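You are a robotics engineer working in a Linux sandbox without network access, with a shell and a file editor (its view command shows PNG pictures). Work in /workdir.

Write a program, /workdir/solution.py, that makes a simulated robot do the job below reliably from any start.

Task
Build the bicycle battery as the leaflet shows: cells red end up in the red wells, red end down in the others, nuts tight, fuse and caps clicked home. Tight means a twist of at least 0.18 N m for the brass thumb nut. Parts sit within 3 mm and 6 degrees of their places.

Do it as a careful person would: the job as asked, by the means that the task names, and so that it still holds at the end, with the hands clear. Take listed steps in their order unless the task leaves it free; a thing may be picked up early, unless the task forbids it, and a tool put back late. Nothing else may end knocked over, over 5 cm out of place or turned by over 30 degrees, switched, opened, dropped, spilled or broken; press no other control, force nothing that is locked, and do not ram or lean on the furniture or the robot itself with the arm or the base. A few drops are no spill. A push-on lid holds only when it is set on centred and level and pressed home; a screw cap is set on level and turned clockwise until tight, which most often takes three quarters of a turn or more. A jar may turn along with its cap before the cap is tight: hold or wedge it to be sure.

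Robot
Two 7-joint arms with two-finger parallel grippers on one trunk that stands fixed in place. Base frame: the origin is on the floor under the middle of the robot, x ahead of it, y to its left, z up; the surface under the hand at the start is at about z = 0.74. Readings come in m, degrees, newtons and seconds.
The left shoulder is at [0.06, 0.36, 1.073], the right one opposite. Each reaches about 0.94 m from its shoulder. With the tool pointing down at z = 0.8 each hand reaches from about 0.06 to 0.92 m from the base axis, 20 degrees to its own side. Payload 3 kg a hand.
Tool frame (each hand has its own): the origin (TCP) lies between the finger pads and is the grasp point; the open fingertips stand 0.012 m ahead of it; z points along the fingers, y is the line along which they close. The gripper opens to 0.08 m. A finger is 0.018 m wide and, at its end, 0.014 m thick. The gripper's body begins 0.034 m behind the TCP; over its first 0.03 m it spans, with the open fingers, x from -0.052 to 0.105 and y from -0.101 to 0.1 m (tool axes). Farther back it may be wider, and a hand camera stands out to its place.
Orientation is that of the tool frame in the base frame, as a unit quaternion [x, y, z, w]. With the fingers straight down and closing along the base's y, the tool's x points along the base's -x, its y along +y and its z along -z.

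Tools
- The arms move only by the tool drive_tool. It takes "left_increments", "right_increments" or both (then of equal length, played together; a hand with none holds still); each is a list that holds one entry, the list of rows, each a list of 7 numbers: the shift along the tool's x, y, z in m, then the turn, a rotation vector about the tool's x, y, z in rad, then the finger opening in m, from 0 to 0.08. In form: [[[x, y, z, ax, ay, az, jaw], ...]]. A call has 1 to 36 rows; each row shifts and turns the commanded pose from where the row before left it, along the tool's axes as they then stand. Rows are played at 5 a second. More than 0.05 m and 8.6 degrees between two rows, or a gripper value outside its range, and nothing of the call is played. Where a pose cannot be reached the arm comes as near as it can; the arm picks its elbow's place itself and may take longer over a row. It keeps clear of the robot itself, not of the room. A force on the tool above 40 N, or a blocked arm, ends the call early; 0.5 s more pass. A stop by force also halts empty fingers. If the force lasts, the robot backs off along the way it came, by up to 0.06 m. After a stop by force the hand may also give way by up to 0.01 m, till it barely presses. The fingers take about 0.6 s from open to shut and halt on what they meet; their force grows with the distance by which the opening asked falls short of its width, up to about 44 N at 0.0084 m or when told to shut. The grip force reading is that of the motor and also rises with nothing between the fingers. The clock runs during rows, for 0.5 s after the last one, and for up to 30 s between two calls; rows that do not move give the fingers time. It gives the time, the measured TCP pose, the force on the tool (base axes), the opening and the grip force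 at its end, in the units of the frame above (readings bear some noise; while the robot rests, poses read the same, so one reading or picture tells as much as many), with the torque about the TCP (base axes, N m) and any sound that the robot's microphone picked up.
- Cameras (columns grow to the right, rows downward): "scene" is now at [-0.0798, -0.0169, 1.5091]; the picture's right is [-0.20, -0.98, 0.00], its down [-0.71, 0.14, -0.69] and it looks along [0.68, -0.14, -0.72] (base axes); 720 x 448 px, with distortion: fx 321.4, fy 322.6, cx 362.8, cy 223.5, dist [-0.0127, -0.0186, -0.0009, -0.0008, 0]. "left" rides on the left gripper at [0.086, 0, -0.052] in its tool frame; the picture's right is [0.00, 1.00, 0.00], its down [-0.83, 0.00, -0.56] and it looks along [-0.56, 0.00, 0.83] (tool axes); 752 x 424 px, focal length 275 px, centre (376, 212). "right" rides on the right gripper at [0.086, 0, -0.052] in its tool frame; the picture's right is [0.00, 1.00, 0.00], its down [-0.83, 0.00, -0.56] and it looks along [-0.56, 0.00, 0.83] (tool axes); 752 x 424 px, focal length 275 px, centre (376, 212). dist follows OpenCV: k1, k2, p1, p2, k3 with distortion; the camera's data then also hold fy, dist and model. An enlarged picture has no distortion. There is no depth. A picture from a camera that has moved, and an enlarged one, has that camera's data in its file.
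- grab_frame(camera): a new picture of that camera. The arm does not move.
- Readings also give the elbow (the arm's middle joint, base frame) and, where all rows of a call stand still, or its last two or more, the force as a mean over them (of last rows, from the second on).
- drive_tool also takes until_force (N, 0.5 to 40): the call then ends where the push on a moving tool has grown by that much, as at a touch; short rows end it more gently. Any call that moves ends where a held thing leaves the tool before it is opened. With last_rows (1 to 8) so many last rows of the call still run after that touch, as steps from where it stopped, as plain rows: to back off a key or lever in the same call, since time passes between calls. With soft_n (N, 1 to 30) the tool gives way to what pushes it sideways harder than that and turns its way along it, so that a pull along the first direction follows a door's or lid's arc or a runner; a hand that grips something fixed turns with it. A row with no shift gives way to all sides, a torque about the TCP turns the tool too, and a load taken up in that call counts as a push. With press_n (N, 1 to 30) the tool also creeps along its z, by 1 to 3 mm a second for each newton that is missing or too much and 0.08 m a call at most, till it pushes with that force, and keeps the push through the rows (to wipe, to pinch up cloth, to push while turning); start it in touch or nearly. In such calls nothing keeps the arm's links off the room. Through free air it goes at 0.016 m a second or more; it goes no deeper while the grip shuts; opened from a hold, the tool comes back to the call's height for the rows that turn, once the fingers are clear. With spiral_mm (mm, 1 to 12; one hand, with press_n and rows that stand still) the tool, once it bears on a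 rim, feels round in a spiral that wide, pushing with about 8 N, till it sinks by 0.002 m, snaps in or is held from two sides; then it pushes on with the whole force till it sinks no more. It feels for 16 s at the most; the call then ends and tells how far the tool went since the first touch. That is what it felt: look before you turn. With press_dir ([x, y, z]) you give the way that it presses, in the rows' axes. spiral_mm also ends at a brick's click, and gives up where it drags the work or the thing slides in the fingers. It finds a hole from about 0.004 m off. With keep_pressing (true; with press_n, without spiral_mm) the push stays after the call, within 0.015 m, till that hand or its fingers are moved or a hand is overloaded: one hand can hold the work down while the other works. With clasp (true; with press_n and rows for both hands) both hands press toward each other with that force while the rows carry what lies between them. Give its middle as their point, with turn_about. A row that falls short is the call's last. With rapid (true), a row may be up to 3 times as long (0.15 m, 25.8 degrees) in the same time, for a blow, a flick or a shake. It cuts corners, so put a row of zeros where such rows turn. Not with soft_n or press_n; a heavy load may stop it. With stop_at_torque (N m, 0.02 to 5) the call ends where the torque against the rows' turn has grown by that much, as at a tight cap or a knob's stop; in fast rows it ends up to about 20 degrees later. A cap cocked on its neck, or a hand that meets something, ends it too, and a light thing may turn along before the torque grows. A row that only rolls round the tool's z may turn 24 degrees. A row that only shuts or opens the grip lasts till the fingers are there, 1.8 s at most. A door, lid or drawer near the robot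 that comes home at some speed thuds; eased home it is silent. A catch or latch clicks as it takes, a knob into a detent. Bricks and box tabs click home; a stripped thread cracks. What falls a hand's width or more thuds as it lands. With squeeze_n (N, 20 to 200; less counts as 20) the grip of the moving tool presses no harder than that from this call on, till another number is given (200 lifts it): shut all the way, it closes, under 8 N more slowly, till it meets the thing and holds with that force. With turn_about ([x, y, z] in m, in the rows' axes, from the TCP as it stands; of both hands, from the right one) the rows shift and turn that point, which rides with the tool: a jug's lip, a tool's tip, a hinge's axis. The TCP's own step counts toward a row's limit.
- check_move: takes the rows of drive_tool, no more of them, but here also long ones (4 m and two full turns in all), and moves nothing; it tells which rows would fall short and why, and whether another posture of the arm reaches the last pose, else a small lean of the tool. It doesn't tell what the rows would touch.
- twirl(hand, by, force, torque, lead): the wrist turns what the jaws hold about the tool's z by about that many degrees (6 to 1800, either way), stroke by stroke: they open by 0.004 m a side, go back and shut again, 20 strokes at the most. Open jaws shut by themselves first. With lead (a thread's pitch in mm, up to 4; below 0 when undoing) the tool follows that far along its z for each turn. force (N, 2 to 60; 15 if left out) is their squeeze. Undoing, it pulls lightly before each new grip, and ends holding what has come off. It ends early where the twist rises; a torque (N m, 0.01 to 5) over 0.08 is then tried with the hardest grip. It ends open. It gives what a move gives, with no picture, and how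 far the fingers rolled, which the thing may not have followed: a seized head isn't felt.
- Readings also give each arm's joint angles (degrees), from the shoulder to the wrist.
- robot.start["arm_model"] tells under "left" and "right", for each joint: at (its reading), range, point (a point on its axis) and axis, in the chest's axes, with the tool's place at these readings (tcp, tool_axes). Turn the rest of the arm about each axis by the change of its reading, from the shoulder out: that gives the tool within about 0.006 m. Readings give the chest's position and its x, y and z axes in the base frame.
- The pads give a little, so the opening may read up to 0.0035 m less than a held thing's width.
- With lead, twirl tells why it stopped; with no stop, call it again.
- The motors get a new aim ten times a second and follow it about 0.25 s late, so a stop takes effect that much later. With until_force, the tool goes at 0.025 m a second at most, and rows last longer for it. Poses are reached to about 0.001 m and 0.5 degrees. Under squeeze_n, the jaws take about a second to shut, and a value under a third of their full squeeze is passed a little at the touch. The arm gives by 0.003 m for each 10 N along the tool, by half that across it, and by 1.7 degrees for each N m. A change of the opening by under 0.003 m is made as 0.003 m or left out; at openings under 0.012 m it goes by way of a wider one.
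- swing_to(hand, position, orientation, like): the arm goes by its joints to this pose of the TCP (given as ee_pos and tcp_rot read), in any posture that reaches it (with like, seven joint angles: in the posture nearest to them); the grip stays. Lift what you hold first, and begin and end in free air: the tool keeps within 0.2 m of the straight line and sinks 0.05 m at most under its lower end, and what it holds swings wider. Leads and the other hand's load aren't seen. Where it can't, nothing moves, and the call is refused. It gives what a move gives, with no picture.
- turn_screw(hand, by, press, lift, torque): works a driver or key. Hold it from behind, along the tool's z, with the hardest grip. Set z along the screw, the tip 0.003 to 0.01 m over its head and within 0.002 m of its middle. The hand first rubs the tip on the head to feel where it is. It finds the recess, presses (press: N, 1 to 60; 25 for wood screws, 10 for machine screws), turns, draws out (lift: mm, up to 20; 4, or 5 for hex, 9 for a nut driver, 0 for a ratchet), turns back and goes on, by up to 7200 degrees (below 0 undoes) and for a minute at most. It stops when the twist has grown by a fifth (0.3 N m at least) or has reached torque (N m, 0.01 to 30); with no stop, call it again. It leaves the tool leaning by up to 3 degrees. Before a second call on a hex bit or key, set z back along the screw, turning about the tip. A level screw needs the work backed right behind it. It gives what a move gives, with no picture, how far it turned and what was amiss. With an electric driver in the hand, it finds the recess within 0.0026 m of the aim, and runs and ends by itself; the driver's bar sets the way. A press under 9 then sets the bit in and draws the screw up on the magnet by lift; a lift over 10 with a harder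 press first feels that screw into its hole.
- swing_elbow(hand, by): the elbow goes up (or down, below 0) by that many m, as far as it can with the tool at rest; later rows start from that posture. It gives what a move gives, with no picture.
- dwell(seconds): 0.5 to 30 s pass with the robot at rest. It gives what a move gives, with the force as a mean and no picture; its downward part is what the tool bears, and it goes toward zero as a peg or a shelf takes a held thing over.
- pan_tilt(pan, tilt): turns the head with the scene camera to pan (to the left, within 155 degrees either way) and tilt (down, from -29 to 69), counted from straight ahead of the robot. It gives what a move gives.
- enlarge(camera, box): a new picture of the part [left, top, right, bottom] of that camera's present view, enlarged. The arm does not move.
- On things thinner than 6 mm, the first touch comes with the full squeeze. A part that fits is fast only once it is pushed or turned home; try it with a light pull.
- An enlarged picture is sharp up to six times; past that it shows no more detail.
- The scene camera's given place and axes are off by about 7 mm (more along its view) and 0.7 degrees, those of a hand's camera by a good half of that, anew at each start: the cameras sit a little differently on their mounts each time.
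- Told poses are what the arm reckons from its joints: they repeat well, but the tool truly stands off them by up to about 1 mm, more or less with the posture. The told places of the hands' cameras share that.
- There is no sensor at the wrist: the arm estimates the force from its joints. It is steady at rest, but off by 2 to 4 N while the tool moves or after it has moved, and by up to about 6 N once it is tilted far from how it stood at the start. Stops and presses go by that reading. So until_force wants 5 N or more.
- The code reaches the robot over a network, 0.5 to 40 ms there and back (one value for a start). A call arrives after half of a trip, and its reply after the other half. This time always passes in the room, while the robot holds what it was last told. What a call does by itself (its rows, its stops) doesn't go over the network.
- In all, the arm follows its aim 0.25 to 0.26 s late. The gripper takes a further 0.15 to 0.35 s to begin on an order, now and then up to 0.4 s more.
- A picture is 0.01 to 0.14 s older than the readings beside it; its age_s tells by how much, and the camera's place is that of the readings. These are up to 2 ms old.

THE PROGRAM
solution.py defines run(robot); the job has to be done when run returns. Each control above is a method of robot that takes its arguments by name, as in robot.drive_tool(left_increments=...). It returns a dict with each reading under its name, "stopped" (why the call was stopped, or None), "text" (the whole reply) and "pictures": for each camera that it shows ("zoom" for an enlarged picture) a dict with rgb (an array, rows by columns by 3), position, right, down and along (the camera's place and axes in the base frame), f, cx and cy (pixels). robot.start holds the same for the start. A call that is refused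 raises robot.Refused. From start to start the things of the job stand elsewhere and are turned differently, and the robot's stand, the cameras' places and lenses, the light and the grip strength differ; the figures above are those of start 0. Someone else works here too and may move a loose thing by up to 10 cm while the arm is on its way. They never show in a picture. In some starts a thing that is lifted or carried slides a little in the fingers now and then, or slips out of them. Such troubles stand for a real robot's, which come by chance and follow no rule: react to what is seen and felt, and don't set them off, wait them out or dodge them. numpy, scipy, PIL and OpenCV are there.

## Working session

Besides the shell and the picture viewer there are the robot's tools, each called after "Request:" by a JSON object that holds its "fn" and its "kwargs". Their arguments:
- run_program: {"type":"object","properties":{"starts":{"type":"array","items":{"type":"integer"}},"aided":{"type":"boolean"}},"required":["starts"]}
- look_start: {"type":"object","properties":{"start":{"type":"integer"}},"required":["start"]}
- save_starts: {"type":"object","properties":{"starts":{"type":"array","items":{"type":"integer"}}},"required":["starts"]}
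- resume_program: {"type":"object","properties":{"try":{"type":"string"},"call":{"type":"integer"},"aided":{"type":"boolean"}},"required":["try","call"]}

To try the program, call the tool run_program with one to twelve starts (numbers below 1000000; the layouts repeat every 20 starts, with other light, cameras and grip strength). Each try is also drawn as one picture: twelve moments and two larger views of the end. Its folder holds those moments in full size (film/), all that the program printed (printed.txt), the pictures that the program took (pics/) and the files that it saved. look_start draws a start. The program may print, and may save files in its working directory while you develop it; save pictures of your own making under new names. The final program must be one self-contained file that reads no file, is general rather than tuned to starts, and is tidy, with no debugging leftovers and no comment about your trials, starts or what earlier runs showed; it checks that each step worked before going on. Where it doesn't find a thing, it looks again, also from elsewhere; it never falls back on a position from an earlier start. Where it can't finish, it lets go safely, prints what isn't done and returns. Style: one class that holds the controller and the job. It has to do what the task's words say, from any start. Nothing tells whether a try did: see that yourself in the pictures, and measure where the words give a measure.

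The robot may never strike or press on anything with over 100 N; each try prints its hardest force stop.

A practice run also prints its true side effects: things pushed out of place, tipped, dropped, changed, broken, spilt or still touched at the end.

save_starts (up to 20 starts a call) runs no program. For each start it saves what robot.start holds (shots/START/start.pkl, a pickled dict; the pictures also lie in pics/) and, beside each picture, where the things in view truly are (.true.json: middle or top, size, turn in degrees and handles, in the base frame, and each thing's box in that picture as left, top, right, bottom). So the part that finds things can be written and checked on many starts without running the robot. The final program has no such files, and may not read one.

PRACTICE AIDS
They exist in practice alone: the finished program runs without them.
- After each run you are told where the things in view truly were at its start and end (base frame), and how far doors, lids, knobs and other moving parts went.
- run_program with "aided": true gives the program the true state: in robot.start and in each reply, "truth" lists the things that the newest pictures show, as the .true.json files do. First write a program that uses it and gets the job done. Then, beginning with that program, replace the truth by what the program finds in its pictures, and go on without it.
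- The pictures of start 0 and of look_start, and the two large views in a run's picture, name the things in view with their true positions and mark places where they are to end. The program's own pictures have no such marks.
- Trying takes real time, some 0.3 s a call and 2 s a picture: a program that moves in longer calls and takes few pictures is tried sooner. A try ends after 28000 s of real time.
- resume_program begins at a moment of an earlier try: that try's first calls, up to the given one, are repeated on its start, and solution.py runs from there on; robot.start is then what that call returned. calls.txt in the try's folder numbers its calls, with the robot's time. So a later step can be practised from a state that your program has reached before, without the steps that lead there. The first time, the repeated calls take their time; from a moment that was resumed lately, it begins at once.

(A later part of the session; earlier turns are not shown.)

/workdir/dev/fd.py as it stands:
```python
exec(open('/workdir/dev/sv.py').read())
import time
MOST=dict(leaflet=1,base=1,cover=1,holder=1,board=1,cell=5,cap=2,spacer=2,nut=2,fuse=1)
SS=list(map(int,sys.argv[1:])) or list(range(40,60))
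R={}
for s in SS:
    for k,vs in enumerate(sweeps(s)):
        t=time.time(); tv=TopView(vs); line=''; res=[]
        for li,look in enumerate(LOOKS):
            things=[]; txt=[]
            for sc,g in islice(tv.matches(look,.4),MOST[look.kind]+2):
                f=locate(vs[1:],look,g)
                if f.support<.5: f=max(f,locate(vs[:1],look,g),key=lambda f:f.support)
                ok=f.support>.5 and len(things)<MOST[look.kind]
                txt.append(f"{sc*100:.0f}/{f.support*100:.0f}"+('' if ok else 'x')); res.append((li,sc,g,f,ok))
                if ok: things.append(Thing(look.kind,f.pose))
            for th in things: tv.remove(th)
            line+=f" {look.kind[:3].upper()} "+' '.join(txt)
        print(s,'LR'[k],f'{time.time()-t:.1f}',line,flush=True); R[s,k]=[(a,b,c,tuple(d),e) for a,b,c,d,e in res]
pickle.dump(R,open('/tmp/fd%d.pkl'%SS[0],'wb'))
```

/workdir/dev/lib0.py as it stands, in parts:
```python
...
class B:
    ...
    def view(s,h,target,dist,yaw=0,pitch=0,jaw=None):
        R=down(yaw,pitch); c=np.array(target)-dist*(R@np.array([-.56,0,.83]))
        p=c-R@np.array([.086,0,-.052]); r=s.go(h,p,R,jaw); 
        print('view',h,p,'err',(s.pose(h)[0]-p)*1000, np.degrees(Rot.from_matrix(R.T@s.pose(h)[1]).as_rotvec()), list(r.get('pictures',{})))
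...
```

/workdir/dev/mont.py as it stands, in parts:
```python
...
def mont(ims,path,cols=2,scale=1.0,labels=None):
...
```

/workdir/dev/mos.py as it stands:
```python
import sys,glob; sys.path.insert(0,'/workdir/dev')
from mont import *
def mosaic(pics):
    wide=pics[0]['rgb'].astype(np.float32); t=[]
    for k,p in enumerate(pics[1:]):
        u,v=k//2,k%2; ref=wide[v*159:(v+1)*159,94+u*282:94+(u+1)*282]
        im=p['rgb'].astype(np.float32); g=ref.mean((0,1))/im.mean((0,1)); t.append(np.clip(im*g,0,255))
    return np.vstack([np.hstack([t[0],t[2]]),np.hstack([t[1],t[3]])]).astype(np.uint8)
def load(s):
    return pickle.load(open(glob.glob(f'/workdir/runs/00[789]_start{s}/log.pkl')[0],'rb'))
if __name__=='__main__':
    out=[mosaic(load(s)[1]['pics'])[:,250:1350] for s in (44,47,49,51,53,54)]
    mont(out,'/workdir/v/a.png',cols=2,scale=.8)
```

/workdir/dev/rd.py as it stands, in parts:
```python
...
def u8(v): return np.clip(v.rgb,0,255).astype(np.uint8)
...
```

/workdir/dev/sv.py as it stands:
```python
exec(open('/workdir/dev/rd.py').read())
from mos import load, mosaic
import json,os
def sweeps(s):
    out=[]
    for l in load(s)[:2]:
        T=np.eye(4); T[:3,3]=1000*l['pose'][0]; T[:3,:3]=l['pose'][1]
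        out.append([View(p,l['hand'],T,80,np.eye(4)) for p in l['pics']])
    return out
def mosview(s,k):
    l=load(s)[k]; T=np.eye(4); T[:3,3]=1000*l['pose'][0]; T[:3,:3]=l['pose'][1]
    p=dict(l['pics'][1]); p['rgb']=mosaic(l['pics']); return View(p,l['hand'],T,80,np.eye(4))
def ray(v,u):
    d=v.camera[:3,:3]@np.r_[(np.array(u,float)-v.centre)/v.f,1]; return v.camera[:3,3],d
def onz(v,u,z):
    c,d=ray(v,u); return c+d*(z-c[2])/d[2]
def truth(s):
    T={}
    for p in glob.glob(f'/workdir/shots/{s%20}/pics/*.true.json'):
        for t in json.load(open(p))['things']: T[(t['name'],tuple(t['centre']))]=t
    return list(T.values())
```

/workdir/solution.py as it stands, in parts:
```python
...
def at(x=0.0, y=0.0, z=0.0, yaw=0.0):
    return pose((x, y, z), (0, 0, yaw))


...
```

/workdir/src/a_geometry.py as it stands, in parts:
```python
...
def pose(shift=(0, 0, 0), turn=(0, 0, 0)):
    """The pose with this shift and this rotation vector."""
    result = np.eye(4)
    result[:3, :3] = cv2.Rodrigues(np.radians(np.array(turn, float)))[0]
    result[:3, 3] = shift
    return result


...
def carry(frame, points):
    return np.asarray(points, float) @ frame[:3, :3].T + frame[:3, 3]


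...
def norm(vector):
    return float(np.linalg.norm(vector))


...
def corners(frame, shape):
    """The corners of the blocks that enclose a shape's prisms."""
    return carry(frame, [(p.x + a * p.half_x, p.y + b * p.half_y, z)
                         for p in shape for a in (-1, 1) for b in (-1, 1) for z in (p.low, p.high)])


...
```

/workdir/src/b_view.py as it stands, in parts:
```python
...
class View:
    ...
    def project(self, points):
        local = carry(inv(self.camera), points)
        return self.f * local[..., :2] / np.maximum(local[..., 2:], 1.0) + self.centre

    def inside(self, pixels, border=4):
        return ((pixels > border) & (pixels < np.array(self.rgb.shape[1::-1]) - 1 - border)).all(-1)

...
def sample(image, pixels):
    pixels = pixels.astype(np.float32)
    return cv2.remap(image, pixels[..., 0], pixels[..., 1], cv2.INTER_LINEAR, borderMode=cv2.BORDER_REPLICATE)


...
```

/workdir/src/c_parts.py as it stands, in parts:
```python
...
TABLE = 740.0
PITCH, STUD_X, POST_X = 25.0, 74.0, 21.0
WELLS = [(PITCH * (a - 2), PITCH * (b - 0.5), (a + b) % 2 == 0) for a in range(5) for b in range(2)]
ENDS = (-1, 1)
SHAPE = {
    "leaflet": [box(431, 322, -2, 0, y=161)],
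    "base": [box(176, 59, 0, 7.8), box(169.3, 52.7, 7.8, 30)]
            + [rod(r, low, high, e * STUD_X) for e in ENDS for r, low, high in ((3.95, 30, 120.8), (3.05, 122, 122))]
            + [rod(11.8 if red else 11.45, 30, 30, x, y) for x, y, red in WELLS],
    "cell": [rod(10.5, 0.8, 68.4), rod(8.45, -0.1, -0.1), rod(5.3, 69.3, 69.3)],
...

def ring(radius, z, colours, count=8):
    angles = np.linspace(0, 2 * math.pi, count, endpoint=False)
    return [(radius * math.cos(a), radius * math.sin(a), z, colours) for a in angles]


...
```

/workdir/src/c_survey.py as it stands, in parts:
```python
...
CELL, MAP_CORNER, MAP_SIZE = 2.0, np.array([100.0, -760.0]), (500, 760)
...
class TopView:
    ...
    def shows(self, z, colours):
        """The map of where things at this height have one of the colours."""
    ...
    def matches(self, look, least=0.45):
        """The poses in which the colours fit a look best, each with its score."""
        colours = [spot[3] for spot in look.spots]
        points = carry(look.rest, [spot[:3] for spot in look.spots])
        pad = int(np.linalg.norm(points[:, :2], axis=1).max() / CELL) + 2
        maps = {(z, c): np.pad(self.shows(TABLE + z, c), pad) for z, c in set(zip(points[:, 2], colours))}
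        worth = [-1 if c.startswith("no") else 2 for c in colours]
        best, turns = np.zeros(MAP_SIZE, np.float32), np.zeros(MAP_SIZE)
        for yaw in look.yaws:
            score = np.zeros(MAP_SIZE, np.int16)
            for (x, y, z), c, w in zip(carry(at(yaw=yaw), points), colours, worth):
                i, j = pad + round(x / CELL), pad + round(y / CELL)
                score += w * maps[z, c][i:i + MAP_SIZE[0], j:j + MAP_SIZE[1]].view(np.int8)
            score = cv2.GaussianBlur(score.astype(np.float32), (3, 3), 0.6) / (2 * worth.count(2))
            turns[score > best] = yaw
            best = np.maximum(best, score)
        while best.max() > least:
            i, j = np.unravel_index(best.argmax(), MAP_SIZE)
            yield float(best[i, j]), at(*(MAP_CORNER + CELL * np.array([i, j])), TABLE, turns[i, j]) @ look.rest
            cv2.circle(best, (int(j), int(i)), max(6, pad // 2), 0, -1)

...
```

```bash
cd /workdir; python3 - <<'E'
p='src/c_survey.py'; s=open(p).read()
s=s.replace('''        maps = {(z, c): np.pad(self.shows(TABLE + z, c), pad) for z, c in set(zip(points[:, 2], colours))}
        worth = [-1 if c.startswith("no") else 2 for c in colours]
''','''        worth = [-1 if c.startswith("no") else 2 for c in colours]
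        maps = [np.pad(w * self.shows(TABLE + z, c).astype(np.int16), pad)
                for z, c, w in zip(points[:, 2], colours, worth)]
''').replace('''            for (x, y, z), c, w in zip(carry(at(yaw=yaw), points), colours, worth):
                i, j = pad + round(x / CELL), pad + round(y / CELL)
                score += w * maps[z, c][i:i + MAP_SIZE[0], j:j + MAP_SIZE[1]].view(np.int8)
''','''            for (x, y, _), shown in zip(carry(at(yaw=yaw), points), maps):
                i, j = pad + round(x / CELL), pad + round(y / CELL)
                score += shown[i:i + MAP_SIZE[0], j:j + MAP_SIZE[1]]
''')
open(p,'w').write(s)
E
export OMP_NUM_THREADS=1 OPENBLAS_NUM_THREADS=1; python3 dev/fd.py 40 41 42 43 44 > /tmp/o1 & python3 dev/fd.py 45 46 47 48 49 >/tmp/o2; wait; cat /tmp/o1 /tmp/o2
```

```text
40 L 5.5  LEA 100/31x 94/23x 94/39x BAS 93/82 75/27x 75/11x COV 80/90 74/26x 73/40x HOL 92/67 79/60x 78/40x BOA 98/70 48/58x 40/53x CEL 95/81 95/84 93/88 93/79 92/84 61/49x 59/38x CEL 88/86 83/88 81/69 80/68 64/58 50/33x 50/32x CAP 98/89 96/80 70/91x 55/69x SPA 89/78 82/92 60/37x 58/26x NUT 100/74 99/69 90/20x 86/30x FUS 79/95 43/52x FUS 73/49x 73/78 72/37x
40 R 5.2  LEA 100/32x 94/55 93/28x BAS 86/83 75/26x 75/25x COV 87/93 73/16x 71/39x HOL 90/58 69/52x 60/53x BOA 100/98 56/51x 47/54x CEL 88/70 87/79 86/77 85/72 85/79 58/50x 54/54x CEL 70/84 69/61 69/53 67/55 60/61 50/35x 50/23x CAP 99/89 98/91 62/89x 61/62x SPA 94/90 93/85 76/63x 65/32x NUT 93/74 88/71 85/23x 79/35x FUS 97/95 43/49x FUS 58/68 55/53x 55/52x
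41 L 4.3  LEA 84/85 81/35x 79/61x BAS 88/89 75/33x 75/22x COV 87/88 68/46x 67/44x HOL 90/93 83/27x 82/27x BOA 70/100 CEL 97/94 96/100 96/82 95/86 94/82 60/56x 55/38x CEL 79/79 76/75 75/72 73/85 61/83 50/9x 50/39x CAP 97/94 93/91 74/74x 45/53x SPA 82/100 82/97 80/71x 75/71x NUT 97/91 96/100 88/28x 88/21x FUS 99/93 64/53x 59/51x FUS 87/54 72/45x 67/52x
41 R 5.8  LEA 86/99 83/44x 76/29x BAS 88/93 75/19x 75/23x COV 79/49x 71/57 68/34x HOL 99/83 59/40x 57/48x BOA 100/100 47/56x 42/57x CEL 89/77 89/79 88/77 88/89 87/77 58/47x 56/41x CEL 76/73 75/51 74/60 50/30x 50/49x 50/22x 50/42x CAP 99/88 98/89 SPA 88/93 83/95 69/35x 68/29x NUT 97/94 89/63 85/62x 82/63x FUS 97/94 49/64x 48/59x FUS 66/54 60/56x 60/27x
42 L 4.0  LEA 93/48x 89/52 88/100x BAS 92/91 75/36x 75/24x COV 77/79 70/47x 67/48x HOL 84/39x 81/40x 80/51 BOA  CEL 97/86 97/98 95/86 94/82 92/100 61/57x 60/49x CEL 80/75 79/78 78/75 78/87 75/56 50/36x 50/45x CAP 97/91 94/89 70/90x 69/91x SPA 88/98 85/100 75/74x 60/40x NUT 97/89 93/88 89/34x 88/46x FUS 99/97 78/80x 68/66x FUS 65/66 55/61x 55/55x
42 R 4.6  LEA 94/41x 88/45x 88/81 BAS 87/87 75/27x 75/29x COV 88/80 68/29x 55/17x HOL 98/94 63/47x 62/51x BOA 100/98 50/52x 44/58x CEL 91/70 90/79 89/85 89/68 88/77 56/43x 50/47x CEL 86/57 86/76 81/59 66/68 56/71 50/44x 50/28x CAP 98/94 97/88 SPA 85/92 85/85 81/66x 73/34x NUT 93/77 93/94 89/49x 87/37x FUS 65/100 45/67x 44/51x FUS 60/45x 58/26x 57/39x
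43 L 4.4  LEA 84/86 80/40x 78/38x BAS 83/89 75/29x 75/23x COV 81/45x 79/20x 71/30x HOL 78/91 68/94x 64/53x BOA 97/99 48/54x 47/57x CEL 99/100 97/82 95/82 95/83 93/92 57/54x 48/59x CEL 88/69 85/70 83/88 79/81 76/88 50/31x 50/31x CAP 98/88 98/97 42/74x SPA 95/88 84/71 83/100x 74/57x NUT 99/94 87/60 86/29x 86/59x FUS 98/97 48/58x FUS 64/54 63/57x 63/48x
43 R 4.2  LEA 79/59 78/46x 77/96x BAS 89/94 75/14x 75/23x COV 76/33x 67/49x 67/34x HOL 98/96 64/55x 57/58x BOA  CEL 89/80 85/71 82/84 81/89 76/60 57/76x 57/59x CEL 87/81 84/81 83/76 64/64 50/35x 50/35x 50/32x CAP 99/97 98/91 60/49x 58/54x SPA 86/97 82/77 80/77x 75/47x NUT 96/88 95/91 86/26x 84/57x FUS 83/51 76/58x 56/55x FUS 63/61 58/57x 55/32x
44 L 5.0  LEA 100/40x 95/41x 93/51 BAS 91/91 78/49x 75/16x COV 72/40x 72/37x 69/47x HOL 94/94 73/64x 61/34x BOA 100/97 51/62x 44/57x CEL 98/93 98/85 96/96 94/100 94/100 62/78x 60/69x CEL 84/87 82/79 80/67 79/83 74/74 50/35x 50/55x CAP 98/97 97/51 73/66x 67/54x SPA 94/100 85/98 68/17x 61/36x NUT 88/97 82/43x 80/64 79/46x FUS 93/92 89/50x 88/60x FUS 89/59 85/67x 80/44x
44 R 5.1  LEA 99/59 97/54x 95/36x BAS 82/79 77/47x 76/61x COV 67/53 66/40x 65/40x HOL 74/66 66/92x 64/49x BOA 100/100 49/59x 47/62x CEL 89/64 88/75 86/70 86/72 82/70 56/64x 54/69x CEL 82/60 68/50x 66/83 65/89 60/89 60/76 55/62x CAP 99/100 98/100 72/66x 61/56x SPA 85/97 85/100 81/66x 65/74x NUT 93/97 92/51 88/68x 86/51x FUS 96/94 87/51x 87/57x FUS 67/70 65/62x 64/61x
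45 L 5.6  LEA 100/45x 96/33x 96/38x BAS 93/88 75/18x 75/18x COV 88/87 75/26x 70/45x HOL 88/78 69/63x 65/56x BOA 100/97 48/72x 48/60x CEL 97/96 95/88 95/94 94/94 93/98 59/54x 58/47x CEL 87/84 80/94 80/94 77/81 71/79 50/42x 50/19x CAP 98/94 91/68 66/91x 60/57x SPA 86/98 80/98 62/12x 60/40x NUT 99/94 99/100 94/43x 89/54x FUS 89/52 84/61x 81/52x FUS 84/31x 84/38x 71/62
45 R 5.4  LEA 100/25x 97/46x 96/22x BAS 86/94 75/20x 75/28x COV 89/94 70/43x 68/36x HOL 99/91 70/64x 64/54x BOA 100/99 51/63x 47/57x CEL 60/60 59/85 56/85 56/60 56/57 55/62x 52/70x CEL 74/55 71/84 68/81 67/64 67/75 58/67x 52/62x CAP 100/100 98/100 65/66x 52/69x SPA 87/97 87/97 75/66x 66/40x NUT 94/94 89/63 87/37x 85/45x FUS 84/66 81/71x 76/50x FUS 61/83 61/59x 60/72x
46 L 5.1  LEA 100/30x 100/49x 99/29x BAS 88/93 75/29x 75/36x COV 85/44x 67/55 63/38x HOL 98/89 68/51x 68/49x BOA 76/98 45/56x CEL 97/88 95/81 95/73 95/76 92/81 60/51x 59/53x CEL 86/77 83/65 80/74 80/67 73/71 65/78x 65/81x CAP 98/100 93/88 84/56x 67/59x SPA 89/98 81/98 79/76x 63/35x NUT 100/100 98/91 90/80x 89/60x FUS 86/55 84/51x 80/49x FUS 92/71 84/68x 83/64x
46 R 4.9  LEA 100/49x 100/28x 97/60 BAS 91/82 75/23x 75/22x COV 76/46x 67/82 65/54x HOL 69/55 68/82x 62/42x BOA  CEL 89/75 89/71 88/75 87/77 64/53 59/43x 56/67x CEL 83/57 71/81 68/81 58/72 53/66 53/54x 50/41x CAP 98/86 56/57 54/60x 54/43x SPA 85/90 83/97 63/17x 61/29x NUT 91/91 90/64 86/54x 86/77x FUS 68/60 66/67x 61/52x FUS 96/91 61/32x 60/32x
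47 L 4.8  LEA 89/100 87/51x 84/42x BAS 86/54 75/29x 75/24x COV 83/91 71/23x 69/50x HOL 82/91 66/51x 63/41x BOA 88/88 47/50x 42/46x CEL 98/100 97/96 95/98 94/94 93/98 55/49x 48/58x CEL 84/83 83/87 83/77 78/75 77/85 50/30x 50/42x CAP 98/83 43/54 SPA 92/100 88/100 68/54x 55/42x NUT 88/63 86/19x 86/31x 86/57 FUS 97/93 91/56x 89/60x FUS 89/61 78/53x 72/67x
47 R 5.0  LEA 88/84 88/52x 87/39x BAS 82/88 75/30x 75/22x COV 85/95 68/47x 66/17x HOL 87/89 79/42x 71/48x BOA 100/97 53/54x 50/52x CEL 88/72 88/65 88/76 86/74 86/77 51/54x 48/54x CEL 72/55 69/71 69/95 50/50x 50/28x 50/42x 50/28x CAP 99/100 SPA 90/100 89/100 63/40x 61/31x NUT 87/20x 86/57 85/46x 84/51 FUS 99/88 65/53x 60/44x FUS 62/43x 61/36x 55/67
48 L 5.7  LEA 98/46x 92/26x 90/31x BAS 87/90 75/33x 75/26x COV 83/86 74/30x 69/19x HOL 96/98 75/34x 71/45x BOA 100/100 52/55x 45/59x CEL 98/81 97/77 95/88 94/100 94/76 60/59x 60/46x CEL 89/69 86/74 84/75 81/87 80/78 53/62x 52/59x CAP 98/100 97/91 79/58x 59/79x SPA 86/98 84/98 77/68x 69/29x NUT 98/100 98/97 84/49x 83/40x FUS 97/95 88/62x 85/52x FUS 86/56 85/60x 85/58x
48 R 6.6  LEA 100/42x 97/51 92/29x BAS 89/69 75/35x 75/32x COV 75/49x 69/24x 69/43x HOL 92/85 65/44x 65/45x BOA 100/88 46/59x 44/57x CEL 80/54 73/82 70/66 67/68 66/73 55/59x 55/75x CEL 57/67 52/54 50/29x 50/19x 50/27x 50/27x 50/31x CAP 94/86 60/66 56/69x 55/89x SPA 93/85 62/34x 60/71 59/50x NUT 95/71 94/89 81/32x 81/37x FUS 97/90 68/62x 66/41x FUS 87/67 86/59x 86/67x
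49 L 5.4  LEA 94/59 81/58x 81/94x BAS 87/93 75/28x 75/25x COV 83/91 67/36x 65/27x HOL 83/84 63/60x 62/43x BOA 84/96 46/58x 45/56x CEL 96/98 96/83 94/88 94/83 93/93 60/68x 57/70x CEL 80/68 79/87 76/65 74/90 72/69 50/32x 50/34x CAP 97/97 96/94 77/65x 66/65x SPA 88/98 79/100 56/46x 56/51x NUT 100/100 98/97 87/57x 86/51x FUS 93/95 80/58x 73/56x FUS 91/75 91/71x 89/64x
49 R 6.1  LEA 83/97 81/55x 78/64x BAS 79/91 75/36x 75/30x COV 77/91 68/40x 65/19x HOL 87/96 60/45x 59/59x BOA 100/98 52/61x 49/63x CEL 84/83 76/50x 75/86 74/56 72/76 55/59 54/47x CEL 77/64 72/78 67/84 65/86 50/33x 50/12x 50/33x CAP 99/97 99/97 47/50x SPA 90/98 86/100 57/29x 56/40x NUT 92/97 87/50x 86/50x 86/57 FUS 94/96 71/11x 68/37x FUS 89/57 88/79x 86/73x
```

```bash
cd /workdir; python3 - <<'E'
p='src/c_parts.py'; s=open(p).read()
a=s.index('def ring')
s=s[:a]+'''def ring(radius, z, count=8):
    angles = np.linspace(0, 2 * math.pi, count, endpoint=False)
    return [(radius * math.cos(a), radius * math.sin(a), z) for a in angles]


def grid(xs, ys, zs):
    return [(x, y, z) for x in xs for y in ys for z in zs]


def border(x, y, z):
    """Points along the sides of a rectangle with these half sizes."""
    return grid(np.linspace(-x, x, 7)[1:-1], (-y, y), [z]) + grid((-x, x), np.linspace(-y, y, 5)[1:-1], [z])


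# A way in which a thing may be found: its pose over a point of the table, the turns to try, how
# uncertain that pose is, and the spots at which it shows colours (after "no": doesn't show them).
Look = namedtuple("Look", "kind rest yaws spread spots")
SIDEWAYS, INVERTED = pose(turn=(90, 0, 0)), pose(turn=(180, 0, 0))
LEVEL, LOOSE = (6, 6, 1, 0.1, 0.1, 6), (8, 8, 10, 12, 12, 4)
HALF_TURN, FULL_TURN = range(0, 180, 4), range(0, 360, 15)
LOOKS = [
    Look("leaflet", pose(turn=(57, 0, 0)), range(-130, -49, 2), (12, 12, 1, 1, 1, 2), {
        "white grey": grid(range(-200, 201, 50), (6, 45), [0]) + grid((-210, 210), (25, 65), [0]),
        "table": grid(range(-200, 201, 50), [-14], [0]),
        "table dark": grid((-226, 226), (10, 40, 70), [0]),
        "no table": grid(range(-175, 176, 50), (10, 30), [0])}),
    Look("base", at(), range(0, 360, 4), LEVEL, {
        "grey white": border(80, 24, 30) + grid((-68, 68), (-15, 15), [30]),
        "red": [(x, y + e * 7, 30) for x, y, red in WELLS if red for e in ENDS],
        "no red": [(x, y, 30) for x, y, red in WELLS if not red]}),
    Look("cover", at(), HALF_TURN, LEVEL, {
        "dark grey": border(82, 24, 107) + grid((-45, 0, 45), [0], [107]),
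        "grey white": grid((-POST_X - 4, -POST_X + 4, POST_X - 4, POST_X + 4), [0], [114])
                      + grid((-POST_X, POST_X), (-4, 4), [114]),
        "dark": grid((-POST_X - 11, -POST_X + 11, POST_X - 11, POST_X + 11), [0], [107])
                + grid((-POST_X, POST_X), (-11, 11), [107])}),
    Look("holder", at(z=12), HALF_TURN, LOOSE, {
        "orange wood": grid((-80, -68, 68, 80), (-18, -9, 9, 18), [12])
                       + grid((-37.5, -12.5, 12.5, 37.5), (-22, 0, 22), [12]),
        "no orange": border(91, 33, 12),
        "no wood": [(x, y, 12) for x, y, _ in WELLS]}),
    Look("board", at(z=12), HALF_TURN, LOOSE, {
        "green": grid((-78, -63, 63, 78), (-18, -9, 9, 18), [8]) + grid((-37.5, -12.5, 12.5, 37.5), (-17, 17), [8]),
        "no green": border(90, 31, 8) + grid((-8, 0, 8), [0], [16])}),
    Look("cell", at(z=5), [0], (6, 6, 3, 0.1, 0.1, 1), {
        "red": ring(8, 69), "white grey dark": ring(2, 69, 4), "no red": ring(16, 69)}),
    Look("cell", at(z=75) @ INVERTED, [0], (6, 6, 3, 0.1, 0.1, 1), {
        "blue": ring(9.7, 0), "white grey dark": ring(5, 0) + ring(0, 0, 4), "no white": ring(14, 0)}),
    Look("cap", at(), [0], LEVEL, {"red": ring(7, 14) + ring(2, 14, 4), "no red": ring(15, 14)}),
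    Look("spacer", at(), [0], LEVEL, {
        "white": ring(6.3, 36), "no white": ring(1, 36, 4), "no white wood": ring(12, 36)}),
    Look("nut", at(), [0], LEVEL, {
        "brass white": ring(8, 12), "dark table": ring(1, 12, 4), "no brass white": ring(17, 12)}),
    Look("fuse", at(z=2.6) @ SIDEWAYS @ at(z=-12.8), FULL_TURN, LEVEL, {
        "yellow": grid((-6, 0, 6), [2.6], (9.5, 16)), "white grey": grid((-4.6, 4.6), [0], [3.5]),
        "no yellow": grid((-15, 15), [2.6], [13]) + grid((-5, 5), [2.6], (0, 24))}),
    Look("fuse", at(z=8.4), FULL_TURN[:12], (6, 6, 2, 2, 2, 10), {
        "yellow": grid((-7, -3.5, 0, 3.5, 7), [0], [19]), "wood": grid((-18, 18), (-12, 0, 12), [6.6]),
        "no yellow": border(14, 10, 19)}),
]


'''
open(p,'w').write(s)
p='src/c_survey.py'; s=open(p).read()
a=s.index('        colours = [spot[3]'); b=s.index('        while best.max()')
s=s[:a]+'''        groups = [(colours, carry(look.rest, spots)) for colours, spots in look.spots.items()]
        pad = int(max(np.linalg.norm(spots[:, :2], axis=1).max() for _, spots in groups) / CELL) + 2
        maps = [[np.pad(self.shows(TABLE + z, colours), pad) for z in spots[:, 2]] for colours, spots in groups]
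        best, turns = np.zeros(MAP_SIZE, np.float32), np.zeros(MAP_SIZE)
        for yaw in look.yaws:
            score = np.ones(MAP_SIZE, np.float32)
            for (colours, spots), shown in zip(groups, maps):
                places = np.round(carry(at(yaw=yaw), spots)[:, :2] / CELL).astype(int) + pad
                share = np.float32(1 / len(spots)) * sum(
                    one[i:i + MAP_SIZE[0], j:j + MAP_SIZE[1]] for one, (i, j) in zip(shown, places))
                score *= 1 - share if colours.startswith("no") else share
            score = cv2.GaussianBlur(score, (3, 3), 0.5)
            turns[score > best] = yaw
            best = np.maximum(best, score)
'''+s[b:]
open(p,'w').write(s)
E
sed -i 's/matches(look,.4)/matches(look,.15)/' dev/fd.py
export OMP_NUM_THREADS=1 OPENBLAS_NUM_THREADS=1; python3 dev/fd.py 40 41 42 43 44 > /tmp/o1 & python3 dev/fd.py 45 46 47 48 49 >/tmp/o2; wait; cat /tmp/o1 /tmp/o2
```

```text
40 L 6.3  LEA 32/33x 30/69 28/40x BAS 85/88 31/57x 26/55x COV 85/25x 63/89 59/27x HOL 65/71 60/55x 54/37x BOA 96/70 48/58x 38/57x CEL 97/81 97/79 94/88 94/84 92/84 21/35x 21/46x CEL 88/86 77/88 69/68 66/69 36/58 31/69x 18/44x CAP 99/89 97/80 43/63x 37/74x SPA 92/78 67/92 41/11x 41/23x NUT 100/74 99/69 86/30x 73/17x FUS 72/95 FUS 60/63 49/54x 47/67x
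40 R 6.7  LEA 39/89 28/48x 24/51x BAS 69/73 26/63x 23/43x COV 91/93 79/33x 69/35x HOL 89/84 60/62x 56/33x BOA 100/98 50/50x 46/45x CEL 93/79 90/70 90/72 80/79 79/72 31/49x 30/68x CEL 51/53 46/84 45/61 44/55 43/53 39/61x 36/64x CAP 99/89 99/91 25/66x 24/54x SPA 96/90 89/85 65/63x 53/40x NUT 87/74 78/71 77/33x 62/60x FUS 98/92 19/44x FUS 27/47x 22/36x
41 L 6.8  LEA 81/84 30/42x 28/54x BAS 78/89 28/51x 23/47x COV 71/88 61/36x 56/13x HOL 93/60 55/47x 53/29x BOA 70/100 38/48x 37/29x CEL 98/94 97/100 97/82 96/86 94/82 39/38x 30/42x CEL 62/79 61/75 54/72 46/85 26/83 17/59x CAP 99/94 87/94 54/77x 44/91x SPA 81/100 80/97 59/71x 55/46x NUT 96/91 94/100 75/18x 73/0x FUS 99/93 39/64x 37/53x FUS 82/65 61/52x 47/42x
41 R 6.5  LEA 84/100 35/42x 33/34x BAS 71/93 31/51x 26/57x COV 67/87 38/34x 33/46x HOL 94/79 54/63x 53/31x BOA 100/100 50/56x 42/38x CEL 85/79 83/77 83/89 82/77 82/77 31/57x 29/67x CEL 57/73 56/51 53/60 43/76 40/67 39/70x 35/73x CAP 99/89 99/88 31/68x 30/100x SPA 92/93 79/95 66/35x 45/40x NUT 96/94 73/63 61/60x 56/54x FUS 98/94 38/61x 34/51x FUS 48/66 34/52x 27/64x
42 L 4.9  LEA 80/67 30/36x 27/41x BAS 75/91 27/50x 25/52x COV 79/98 49/50x 44/37x HOL 59/33x 56/49x 54/60 BOA 17/62 17/48x 17/86x CEL 98/86 97/98 97/86 94/100 93/82 37/41x 31/67x CEL 71/78 67/75 66/75 65/87 52/56 22/54x 19/69x CAP 98/91 95/89 55/91x 47/77x SPA 84/98 77/100 51/74x 46/66x NUT 95/89 86/88 71/49x 66/78x FUS 99/97 41/61x 29/65x FUS 28/72 25/67x 24/88x
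42 R 5.6  LEA 82/78 33/45x 26/33x BAS 76/70 28/55x 26/50x COV 95/83 35/40x 35/31x HOL 100/93 58/73x 57/42x BOA 100/98 47/50x 42/40x CEL 93/68 89/70 89/77 86/85 85/79 31/53x 30/43x CEL 79/76 78/57 74/59 50/70 46/54 44/68x 43/70x CAP 99/94 98/88 29/97x 26/34x SPA 83/85 82/92 66/63x 64/34x NUT 86/94 85/77 72/49x 57/21x FUS 58/100 35/67x 28/56x FUS 47/50x 40/39x 20/58
43 L 5.5  LEA 85/85 30/40x 25/40x BAS 56/89 26/64x 25/57x COV 100/17x 100/29x 96/47x HOL 79/89 57/38x 52/28x BOA 100/99 45/52x 44/50x CEL 99/100 99/82 96/83 94/90 93/82 30/32x 30/59x CEL 84/69 77/88 76/70 65/81 57/88 36/82x 35/71x CAP 99/88 99/97 34/74x 33/100x SPA 98/88 82/57 81/100x 75/71x NUT 99/94 98/93 68/29x 68/60x FUS 99/97 24/69x FUS 49/48x 49/52 49/52x
43 R 6.3  LEA 82/91 44/45x 34/33x BAS 74/95 30/60x 26/58x COV 94/94 60/24x 52/33x HOL 79/96 51/40x 49/51x BOA 25/100 20/18x 19/38x CEL 83/80 78/71 73/84 73/89 66/60 38/50x 37/50x CEL 81/81 79/81 77/76 50/68 42/64 39/68x 39/78x CAP 100/97 99/91 31/59x 30/100x SPA 83/97 60/47x 56/40x 54/37x NUT 87/88 86/91 64/51x 61/57x FUS 51/63 28/54x FUS 39/61 31/48x 28/50x
44 L 5.4  LEA 80/88 30/48x 29/36x BAS 79/91 26/65x 25/56x COV 59/30x 56/30x 50/31x HOL 96/56 60/67x 60/32x BOA 100/97 46/67x 45/84x CEL 99/93 98/85 97/96 95/100 94/100 31/50x 31/50x CEL 77/87 73/79 67/83 66/67 54/74 28/64x 22/55x CAP 99/97 97/51 43/100x 37/40x SPA 97/100 82/98 57/82x 46/74x NUT 83/97 83/64 77/65x 68/57x FUS 86/92 80/49x 79/63x FUS 88/61 84/32x 74/38x
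44 R 5.9  LEA 84/82 34/42x 31/49x BAS 70/79 26/56x 20/64x COV 64/64 61/25x 58/35x HOL 99/92 63/59x 56/56x BOA 100/100 46/46x 46/59x CEL 85/68 83/75 82/70 81/72 78/70 30/51x 30/50x CEL 69/60 44/50x 43/83 42/89 42/68 39/65 38/68x CAP 100/100 99/100 33/100x 28/100x SPA 90/97 86/100 75/66x 68/74x NUT 82/51 78/97 76/68x 69/97x FUS 96/94 82/46x 69/49x FUS 63/78 50/61x 44/61x
45 L 6.8  LEA 75/96 30/37x 27/27x BAS 86/88 28/54x 26/59x COV 83/33x 73/56 69/31x HOL 87/94 59/52x 54/66x BOA 100/97 48/72x 45/60x CEL 97/96 95/94 95/88 95/94 94/98 31/58x 25/55x CEL 85/84 67/94 65/94 62/81 46/79 17/49x 16/82x CAP 98/94 85/91 48/100x 48/47x SPA 91/98 72/98 62/29x 57/37x NUT 99/94 99/100 91/43x 76/71x FUS 71/47x 62/58 53/56x FUS 84/35x 83/43x 70/46x
45 R 7.0  LEA 44/70 30/44x 23/32x BAS 76/94 27/61x 25/60x COV 79/94 71/39x 63/38x HOL 94/91 55/68x 52/76x BOA 100/99 49/61x 46/43x CEL 48/83 45/81 44/85 40/85 37/70 32/54x 31/59x CEL 54/55 48/53 47/51 47/84 43/52 39/64x 39/72x CAP 100/100 99/100 29/51x 25/100x SPA 92/97 85/97 64/66x 56/23x NUT 84/94 72/63 70/37x 69/54x FUS 75/63 75/58x 66/69x FUS 45/56 44/100x 44/52x
46 L 6.6  LEA 73/83 28/55x 27/39x BAS 79/93 28/51x 25/61x COV 90/39x 82/49x 74/38x HOL 100/89 54/51x 53/55x BOA 73/98 41/56x 41/56x CEL 99/73 97/81 96/88 96/76 92/81 21/61x 18/47x CEL 82/77 75/65 68/74 67/67 52/71 30/69x 21/74x CAP 99/100 94/88 49/65x 37/65x SPA 91/98 80/98 66/82x 54/56x NUT 100/100 96/91 74/80x 73/60x FUS 81/54 70/57x 56/52x FUS 90/58 87/29x 85/44x
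46 R 6.3  LEA 61/100 29/40x 19/40x BAS 83/82 30/44x 27/48x COV 89/38x 80/82 76/39x HOL 100/78 53/56x 53/35x BOA 100/99 43/60x 41/51x CEL 79/75 75/75 74/77 74/71 50/77 32/73x 30/56x CEL 69/57 63/50x 47/81 42/49x 42/76 41/80 41/81 CAP 100/88 98/86 44/54x 24/62x SPA 89/90 69/97 47/29x 46/31x NUT 83/64 76/91 72/63x 69/77x FUS 42/58 23/52x 22/53x FUS 56/41x 54/50x 49/41x
47 L 4.6  LEA 94/88 32/64x 31/49x BAS 65/82 26/62x 25/66x COV 85/91 46/48x 32/51x HOL 79/90 52/58x 47/73x BOA 90/88 40/59x 38/66x CEL 98/96 98/100 95/98 94/94 93/98 31/58x 30/51x CEL 80/83 74/87 74/77 63/75 57/85 24/63x 22/62x CAP 98/83 37/51 34/100x 21/100x SPA 94/100 91/100 53/66x 42/56x NUT 62/26x 61/94 61/57 61/29x FUS 96/95 86/55x 79/50x FUS 86/61 53/59x 52/53x
47 R 5.9  LEA 91/84 33/53x 27/43x BAS 68/88 25/50x 22/59x COV 92/95 74/58x 43/41x HOL 89/72 59/65x 49/66x BOA 100/97 47/54x 46/52x CEL 83/72 83/76 83/65 82/74 82/77 29/54x 29/54x CEL 58/81 51/62 51/61 49/55 49/62 45/71x 45/95x CAP 100/100 36/89 32/82x 31/50x SPA 94/100 86/100 56/29x 54/50x NUT 67/20x 63/82 62/57 62/54x FUS 100/88 55/45x 53/38x FUS 60/50x 41/50x 32/59
48 L 6.2  LEA 57/81 27/43x 24/51x BAS 72/89 28/43x 27/49x COV 93/26x 90/46x 74/35x HOL 76/99 66/71x 53/40x BOA 100/100 49/55x 47/50x CEL 100/77 99/81 96/88 96/76 95/100 28/53x 27/38x CEL 89/69 85/63 81/30x 79/74 78/75 69/87 68/22x CAP 99/100 99/89 41/57x 33/100x SPA 89/98 84/98 69/66x 60/68x NUT 98/97 98/100 73/49x 69/69x FUS 96/98 60/66x 31/44x FUS 85/68 83/52x 83/58x
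48 R 7.2  LEA 35/97 20/41x 17/22x BAS 77/69 26/45x 20/42x COV 95/31x 87/77 65/27x HOL 77/84 57/55x 55/59x BOA 100/88 46/57x 42/40x CEL 68/54 57/82 44/66 38/68 35/71 30/50x 28/24x CEL 53/56 46/67 43/68 39/72 34/51 33/54x 32/64x CAP 96/86 57/89 44/34x 33/50x SPA 91/83 51/65 49/38x 48/37x NUT 85/71 84/89 71/38x 69/60x FUS 57/29x 56/61 40/39x FUS 86/56 83/59x 83/55x
49 L 5.3  LEA 76/92 33/46x 28/50x BAS 70/92 26/55x 26/50x COV 70/91 46/42x 46/34x HOL 84/95 55/51x 52/61x BOA 78/96 44/56x 44/72x CEL 97/98 97/83 95/83 94/88 93/93 32/59x 31/60x CEL 65/68 64/87 60/90 52/69 52/65 46/56x 44/55x CAP 97/97 96/94 42/51x 36/66x SPA 92/98 78/100 42/66x 39/53x NUT 100/100 98/97 70/57x 62/37x FUS 85/95 37/50x 26/64x FUS 92/75 91/62x 90/71x
49 R 5.4  LEA 67/96 36/50x 27/46x BAS 59/66 24/58x 21/60x COV 85/91 45/35x 44/36x HOL 77/96 60/53x 55/48x BOA 100/98 49/52x 46/53x CEL 80/83 74/56 73/86 70/50x 67/76 34/57 31/62x CEL 58/64 56/78 48/78 43/84 42/70 41/57x 36/70x CAP 100/97 100/97 45/50x 34/74x SPA 93/98 91/100 50/23x 49/44x NUT 77/97 64/57 62/38x 62/50x FUS 94/96 64/62x 61/12x FUS 88/61 88/79x 86/62x
```

```bash
cd /workdir; cat > dev/crops.py <<'E'
exec(open('/workdir/dev/sv.py').read())
R={}
for f in glob.glob('/tmp/fd*.pkl'): R.update(pickle.load(open(f,'rb')))
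want=eval(sys.argv[1]); thr=float(sys.argv[2]); half=int(sys.argv[3]); out=[]; lab=[]
for (s,k),res in sorted(R.items()):
    v=None
    for li,sc,g,f,ok in res:
        if li in want and sc>thr:
            if v is None: v=mosview(s,k); im=np.pad(u8(v),((300,300),(300,300),(0,0)))
            u=v.project(corners(f[0],SHAPE[LOOKS[li].kind][:1]).mean(0)[None])[0].astype(int)+300
            c=im[max(0,u[1]-half):u[1]+half,max(0,u[0]-half):u[0]+half]
            if c.shape[:2]!=(2*half,2*half): c=np.zeros((2*half,2*half,3),np.uint8)
            c=cv2.resize(c,(110,110),interpolation=cv2.INTER_CUBIC); cv2.putText(c,f'{s}{"LR"[k]} {li} {sc*100:.0f}/{f[1]*100:.0f}',(1,106),0,.42,(0,255,255),1,cv2.LINE_AA); out.append(c)
mont(out[:180],'v/a.png',cols=18)
E
python3 dev/crops.py "(9,10,11)" .5 32
```

```text
(no output)
```

View /workdir/v/a.png

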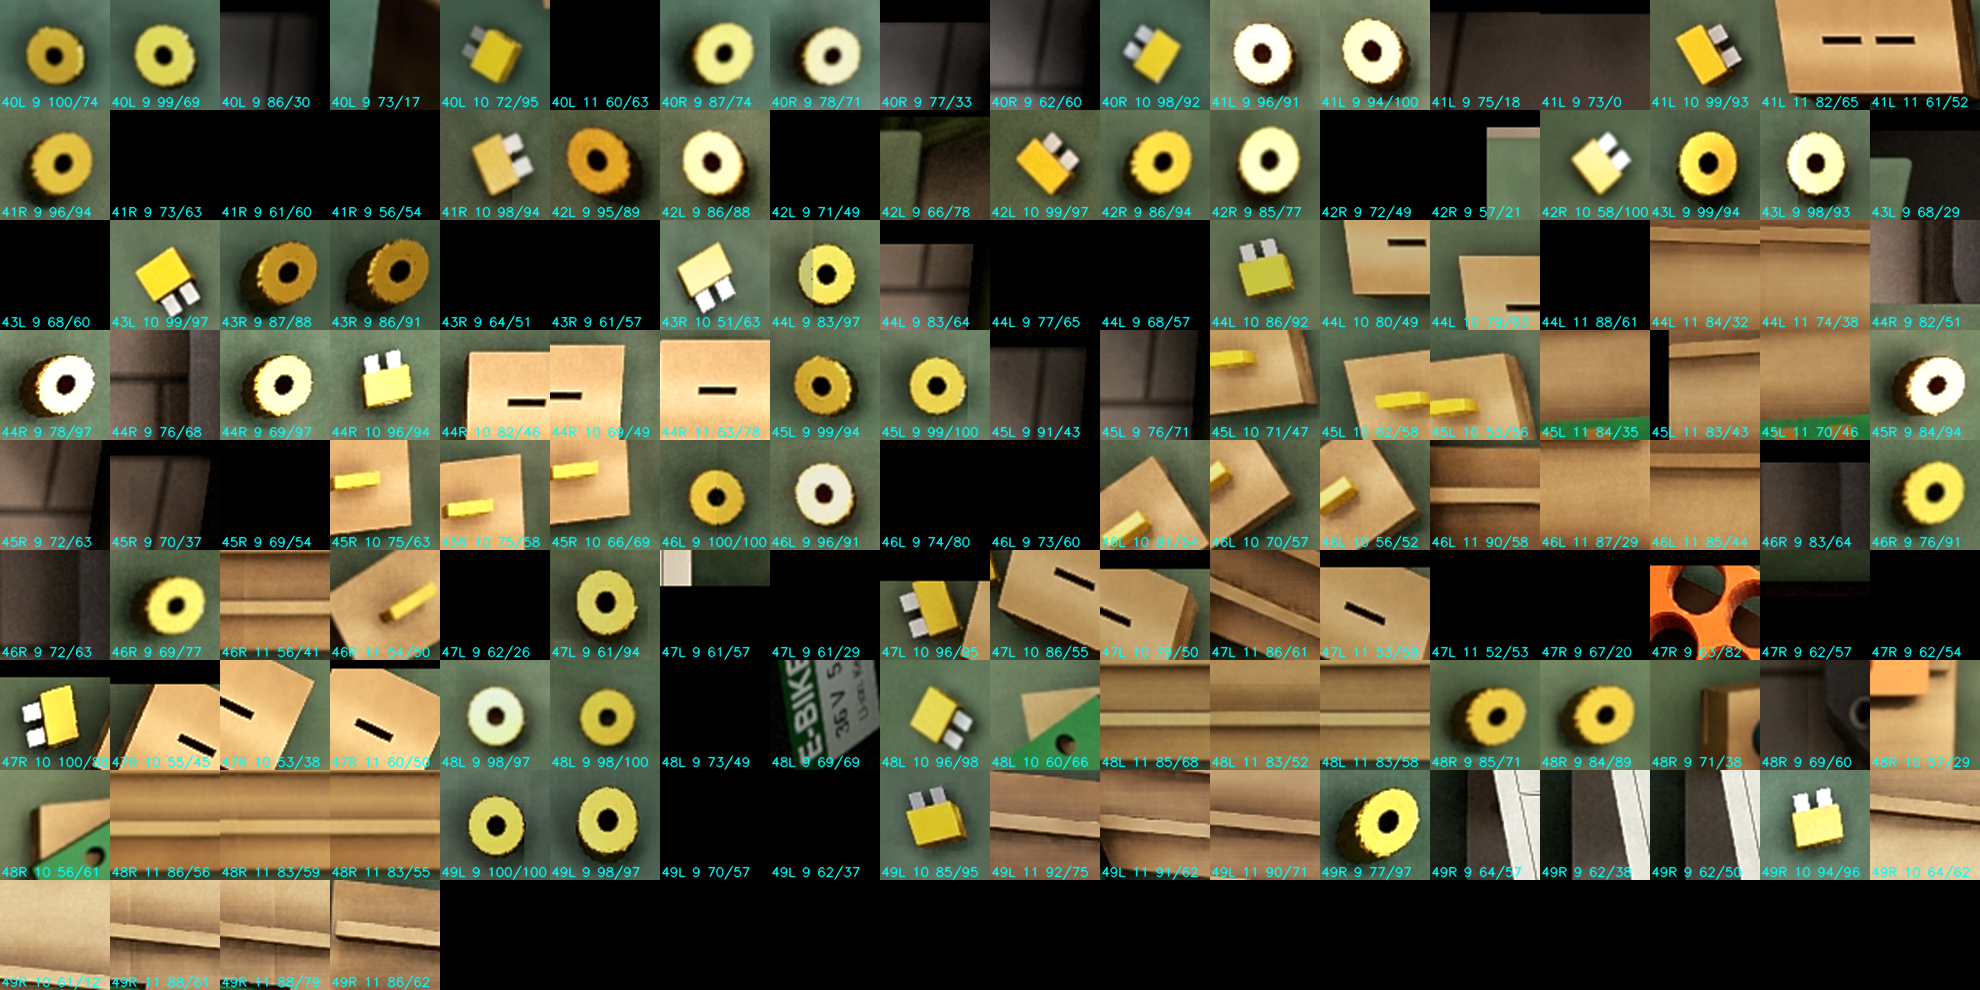

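```bash
cd /workdir; export OMP_NUM_THREADS=1 OPENBLAS_NUM_THREADS=1; python3 dev/fd.py 50 51 52 53 54 > /tmp/o1 & python3 dev/fd.py 55 56 57 58 59 >/tmp/o2; wait; cat > /tmp/a.py <<'E'
exec(open('/workdir/dev/sv.py').read())
np.set_printoptions(precision=0)
R={}
for f in glob.glob('/tmp/fd*.pkl'): R.update(pickle.load(open(f,'rb')))
S={}
for (s,k),res in sorted(R.items()):
    v=mosview(s,k); wide=sweeps(s)[k][0]
    some=wide.rgb[::4,::4].reshape(-1,3); g=np.median(some[some[:,1]>1.08*np.maximum(some[:,0],some[:,2])+2],0)
    S.setdefault('med',[]).append(np.r_[g,100*g[0]/g[1],100*g[2]/g[1],0])
    def add(tag,P):
        u=v.project(np.array(P)); u=u[v.inside(u)]
        if len(u)==0: return
        c=np.median(sample(v.rgb,u[None])[0],0); o=[]
        for gain in (112/g[1],np.array([80,112,90])/g):
            h=cv2.cvtColor(np.float32(c*gain/255)[None,None],cv2.COLOR_RGB2HSV)[0,0]*[1,100,100]; h[0]=(h[0]+60)%360-60; o+=list(h)
        S.setdefault(tag,[]).append(o)
    cells=[f[0][:3,3] for li,sc,g_,f,ok in res if li==5 and sc>.85 and f[1]>.7]
    if len(cells)==5: 
        c=np.mean(cells,0); add('wood',[c*[1,1,0]+(a,b,758) for a in(-4,0,4) for b in (-20,0,20)])
    for li,sc,g_,f,ok in res:
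        if li==9 and f[1]>.85 and sc>.7: add('nut',carry(f[0],ring(8,12)))
        if li==10 and f[1]>.85 and sc>.5: add('fuse',carry(f[0],grid((-4,0,4),[2.6],(11,14))))
        if li==10 and f[1]>.85 and sc>.5: add('blade',carry(f[0],grid((-4.6,4.6),[0],[3.5])))
        if li==2 and f[1]>.8: add('cover',carry(f[0],border(80,20,107)))
        if li==3 and f[1]>.8: add('holder',carry(f[0],grid((-80, -68, 68, 80), (-18, -9, 9, 18), [12])))
        if li==4 and f[1]>.85 and sc>.2: add('board',carry(f[0],grid((-78, -63, 63, 78), (-18, -9, 9, 18), [8])))
        if li==1 and f[1]>.8: add('base',carry(f[0],grid((-68, 68), (-15, 15), [30])))
        if li==6 and f[1]>.7 and sc>.6: add('bluering',carry(f[0],ring(9.6,0)))
        if li==6 and f[1]>.7 and sc>.6: add('disc',carry(f[0],ring(4,0)))
        if li==7 and f[1]>.8 and sc>.8: add('cap',carry(f[0],ring(4,14)))
        if li==8 and f[1]>.85 and sc>.8: add('spacer',carry(f[0],ring(6.3,36)))
for k,v in S.items():
    P=np.percentile(v,[0,10,50,90,100],0); print(f'{k:9}{len(v):4}',*[' '.join('%d'%x for x in P[:,j])+' |' for j in range(6)])
E
python3 /tmp/a.py
```

```text
med        40 57 73 82 102 106 | 82 89 102 118 127 | 55 64 81 92 104 | 69 75 81 86 87 | 64 70 75 83 88 | 0 0 0 0 0 |
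wood       20 25 27 28 32 37 | 37 42 52 59 64 | 43 50 59 74 84 | 28 35 37 40 42 | 33 37 43 50 58 | 38 42 53 65 69 |
base       29 -41 20 31 240 260 | 1 3 7 13 20 | 55 58 63 70 78 | 182 188 197 204 213 | 7 11 13 17 18 | 54 57 62 67 80 |
cover      23 -29 2 34 237 280 | 2 6 14 20 24 | 8 12 14 18 23 | 31 163 194 208 220 | 3 4 9 15 16 | 7 11 14 17 23 |
bluering   55 179 188 193 198 200 | 18 32 45 53 58 | 61 67 79 85 87 | 190 193 197 201 205 | 40 47 54 59 64 | 67 73 81 96 101 |
disc       55 -48 21 46 231 261 | 0 1 5 11 21 | 39 64 86 113 131 | 142 169 197 208 213 | 6 9 16 25 29 | 39 61 91 125 152 |
cap        72 0 1 3 5 7 | 53 58 67 79 85 | 74 87 99 113 121 | 0 1 3 4 7 | 45 53 63 73 80 | 62 76 88 97 108 |
fuse       24 45 48 53 59 59 | 36 42 71 83 86 | 80 87 101 117 130 | 52 56 64 78 87 | 24 39 68 80 84 | 79 85 96 104 118 |
blade      24 -51 0 33 196 241 | 0 0 3 9 14 | 56 76 95 115 123 | 69 102 183 206 210 | 3 7 13 23 25 | 55 78 97 125 140 |
holder     26 25 26 29 33 33 | 52 60 73 79 84 | 74 87 98 115 123 | 29 30 34 41 42 | 49 54 68 75 79 | 62 75 87 99 110 |
board      33 119 123 129 138 144 | 33 44 57 74 80 | 31 34 49 63 76 | 131 135 137 141 145 | 40 51 64 77 82 | 31 34 49 63 76 |
spacer     54 -59 0 36 204 287 | 0 0 1 5 9 | 74 91 103 118 131 | 43 148 194 204 209 | 3 8 19 25 26 | 80 95 105 127 147 |
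nut        47 27 43 54 59 77 | 0 5 57 76 85 | 71 87 101 118 131 | 45 52 69 175 195 | 11 15 55 73 82 | 59 83 98 114 131 |
```

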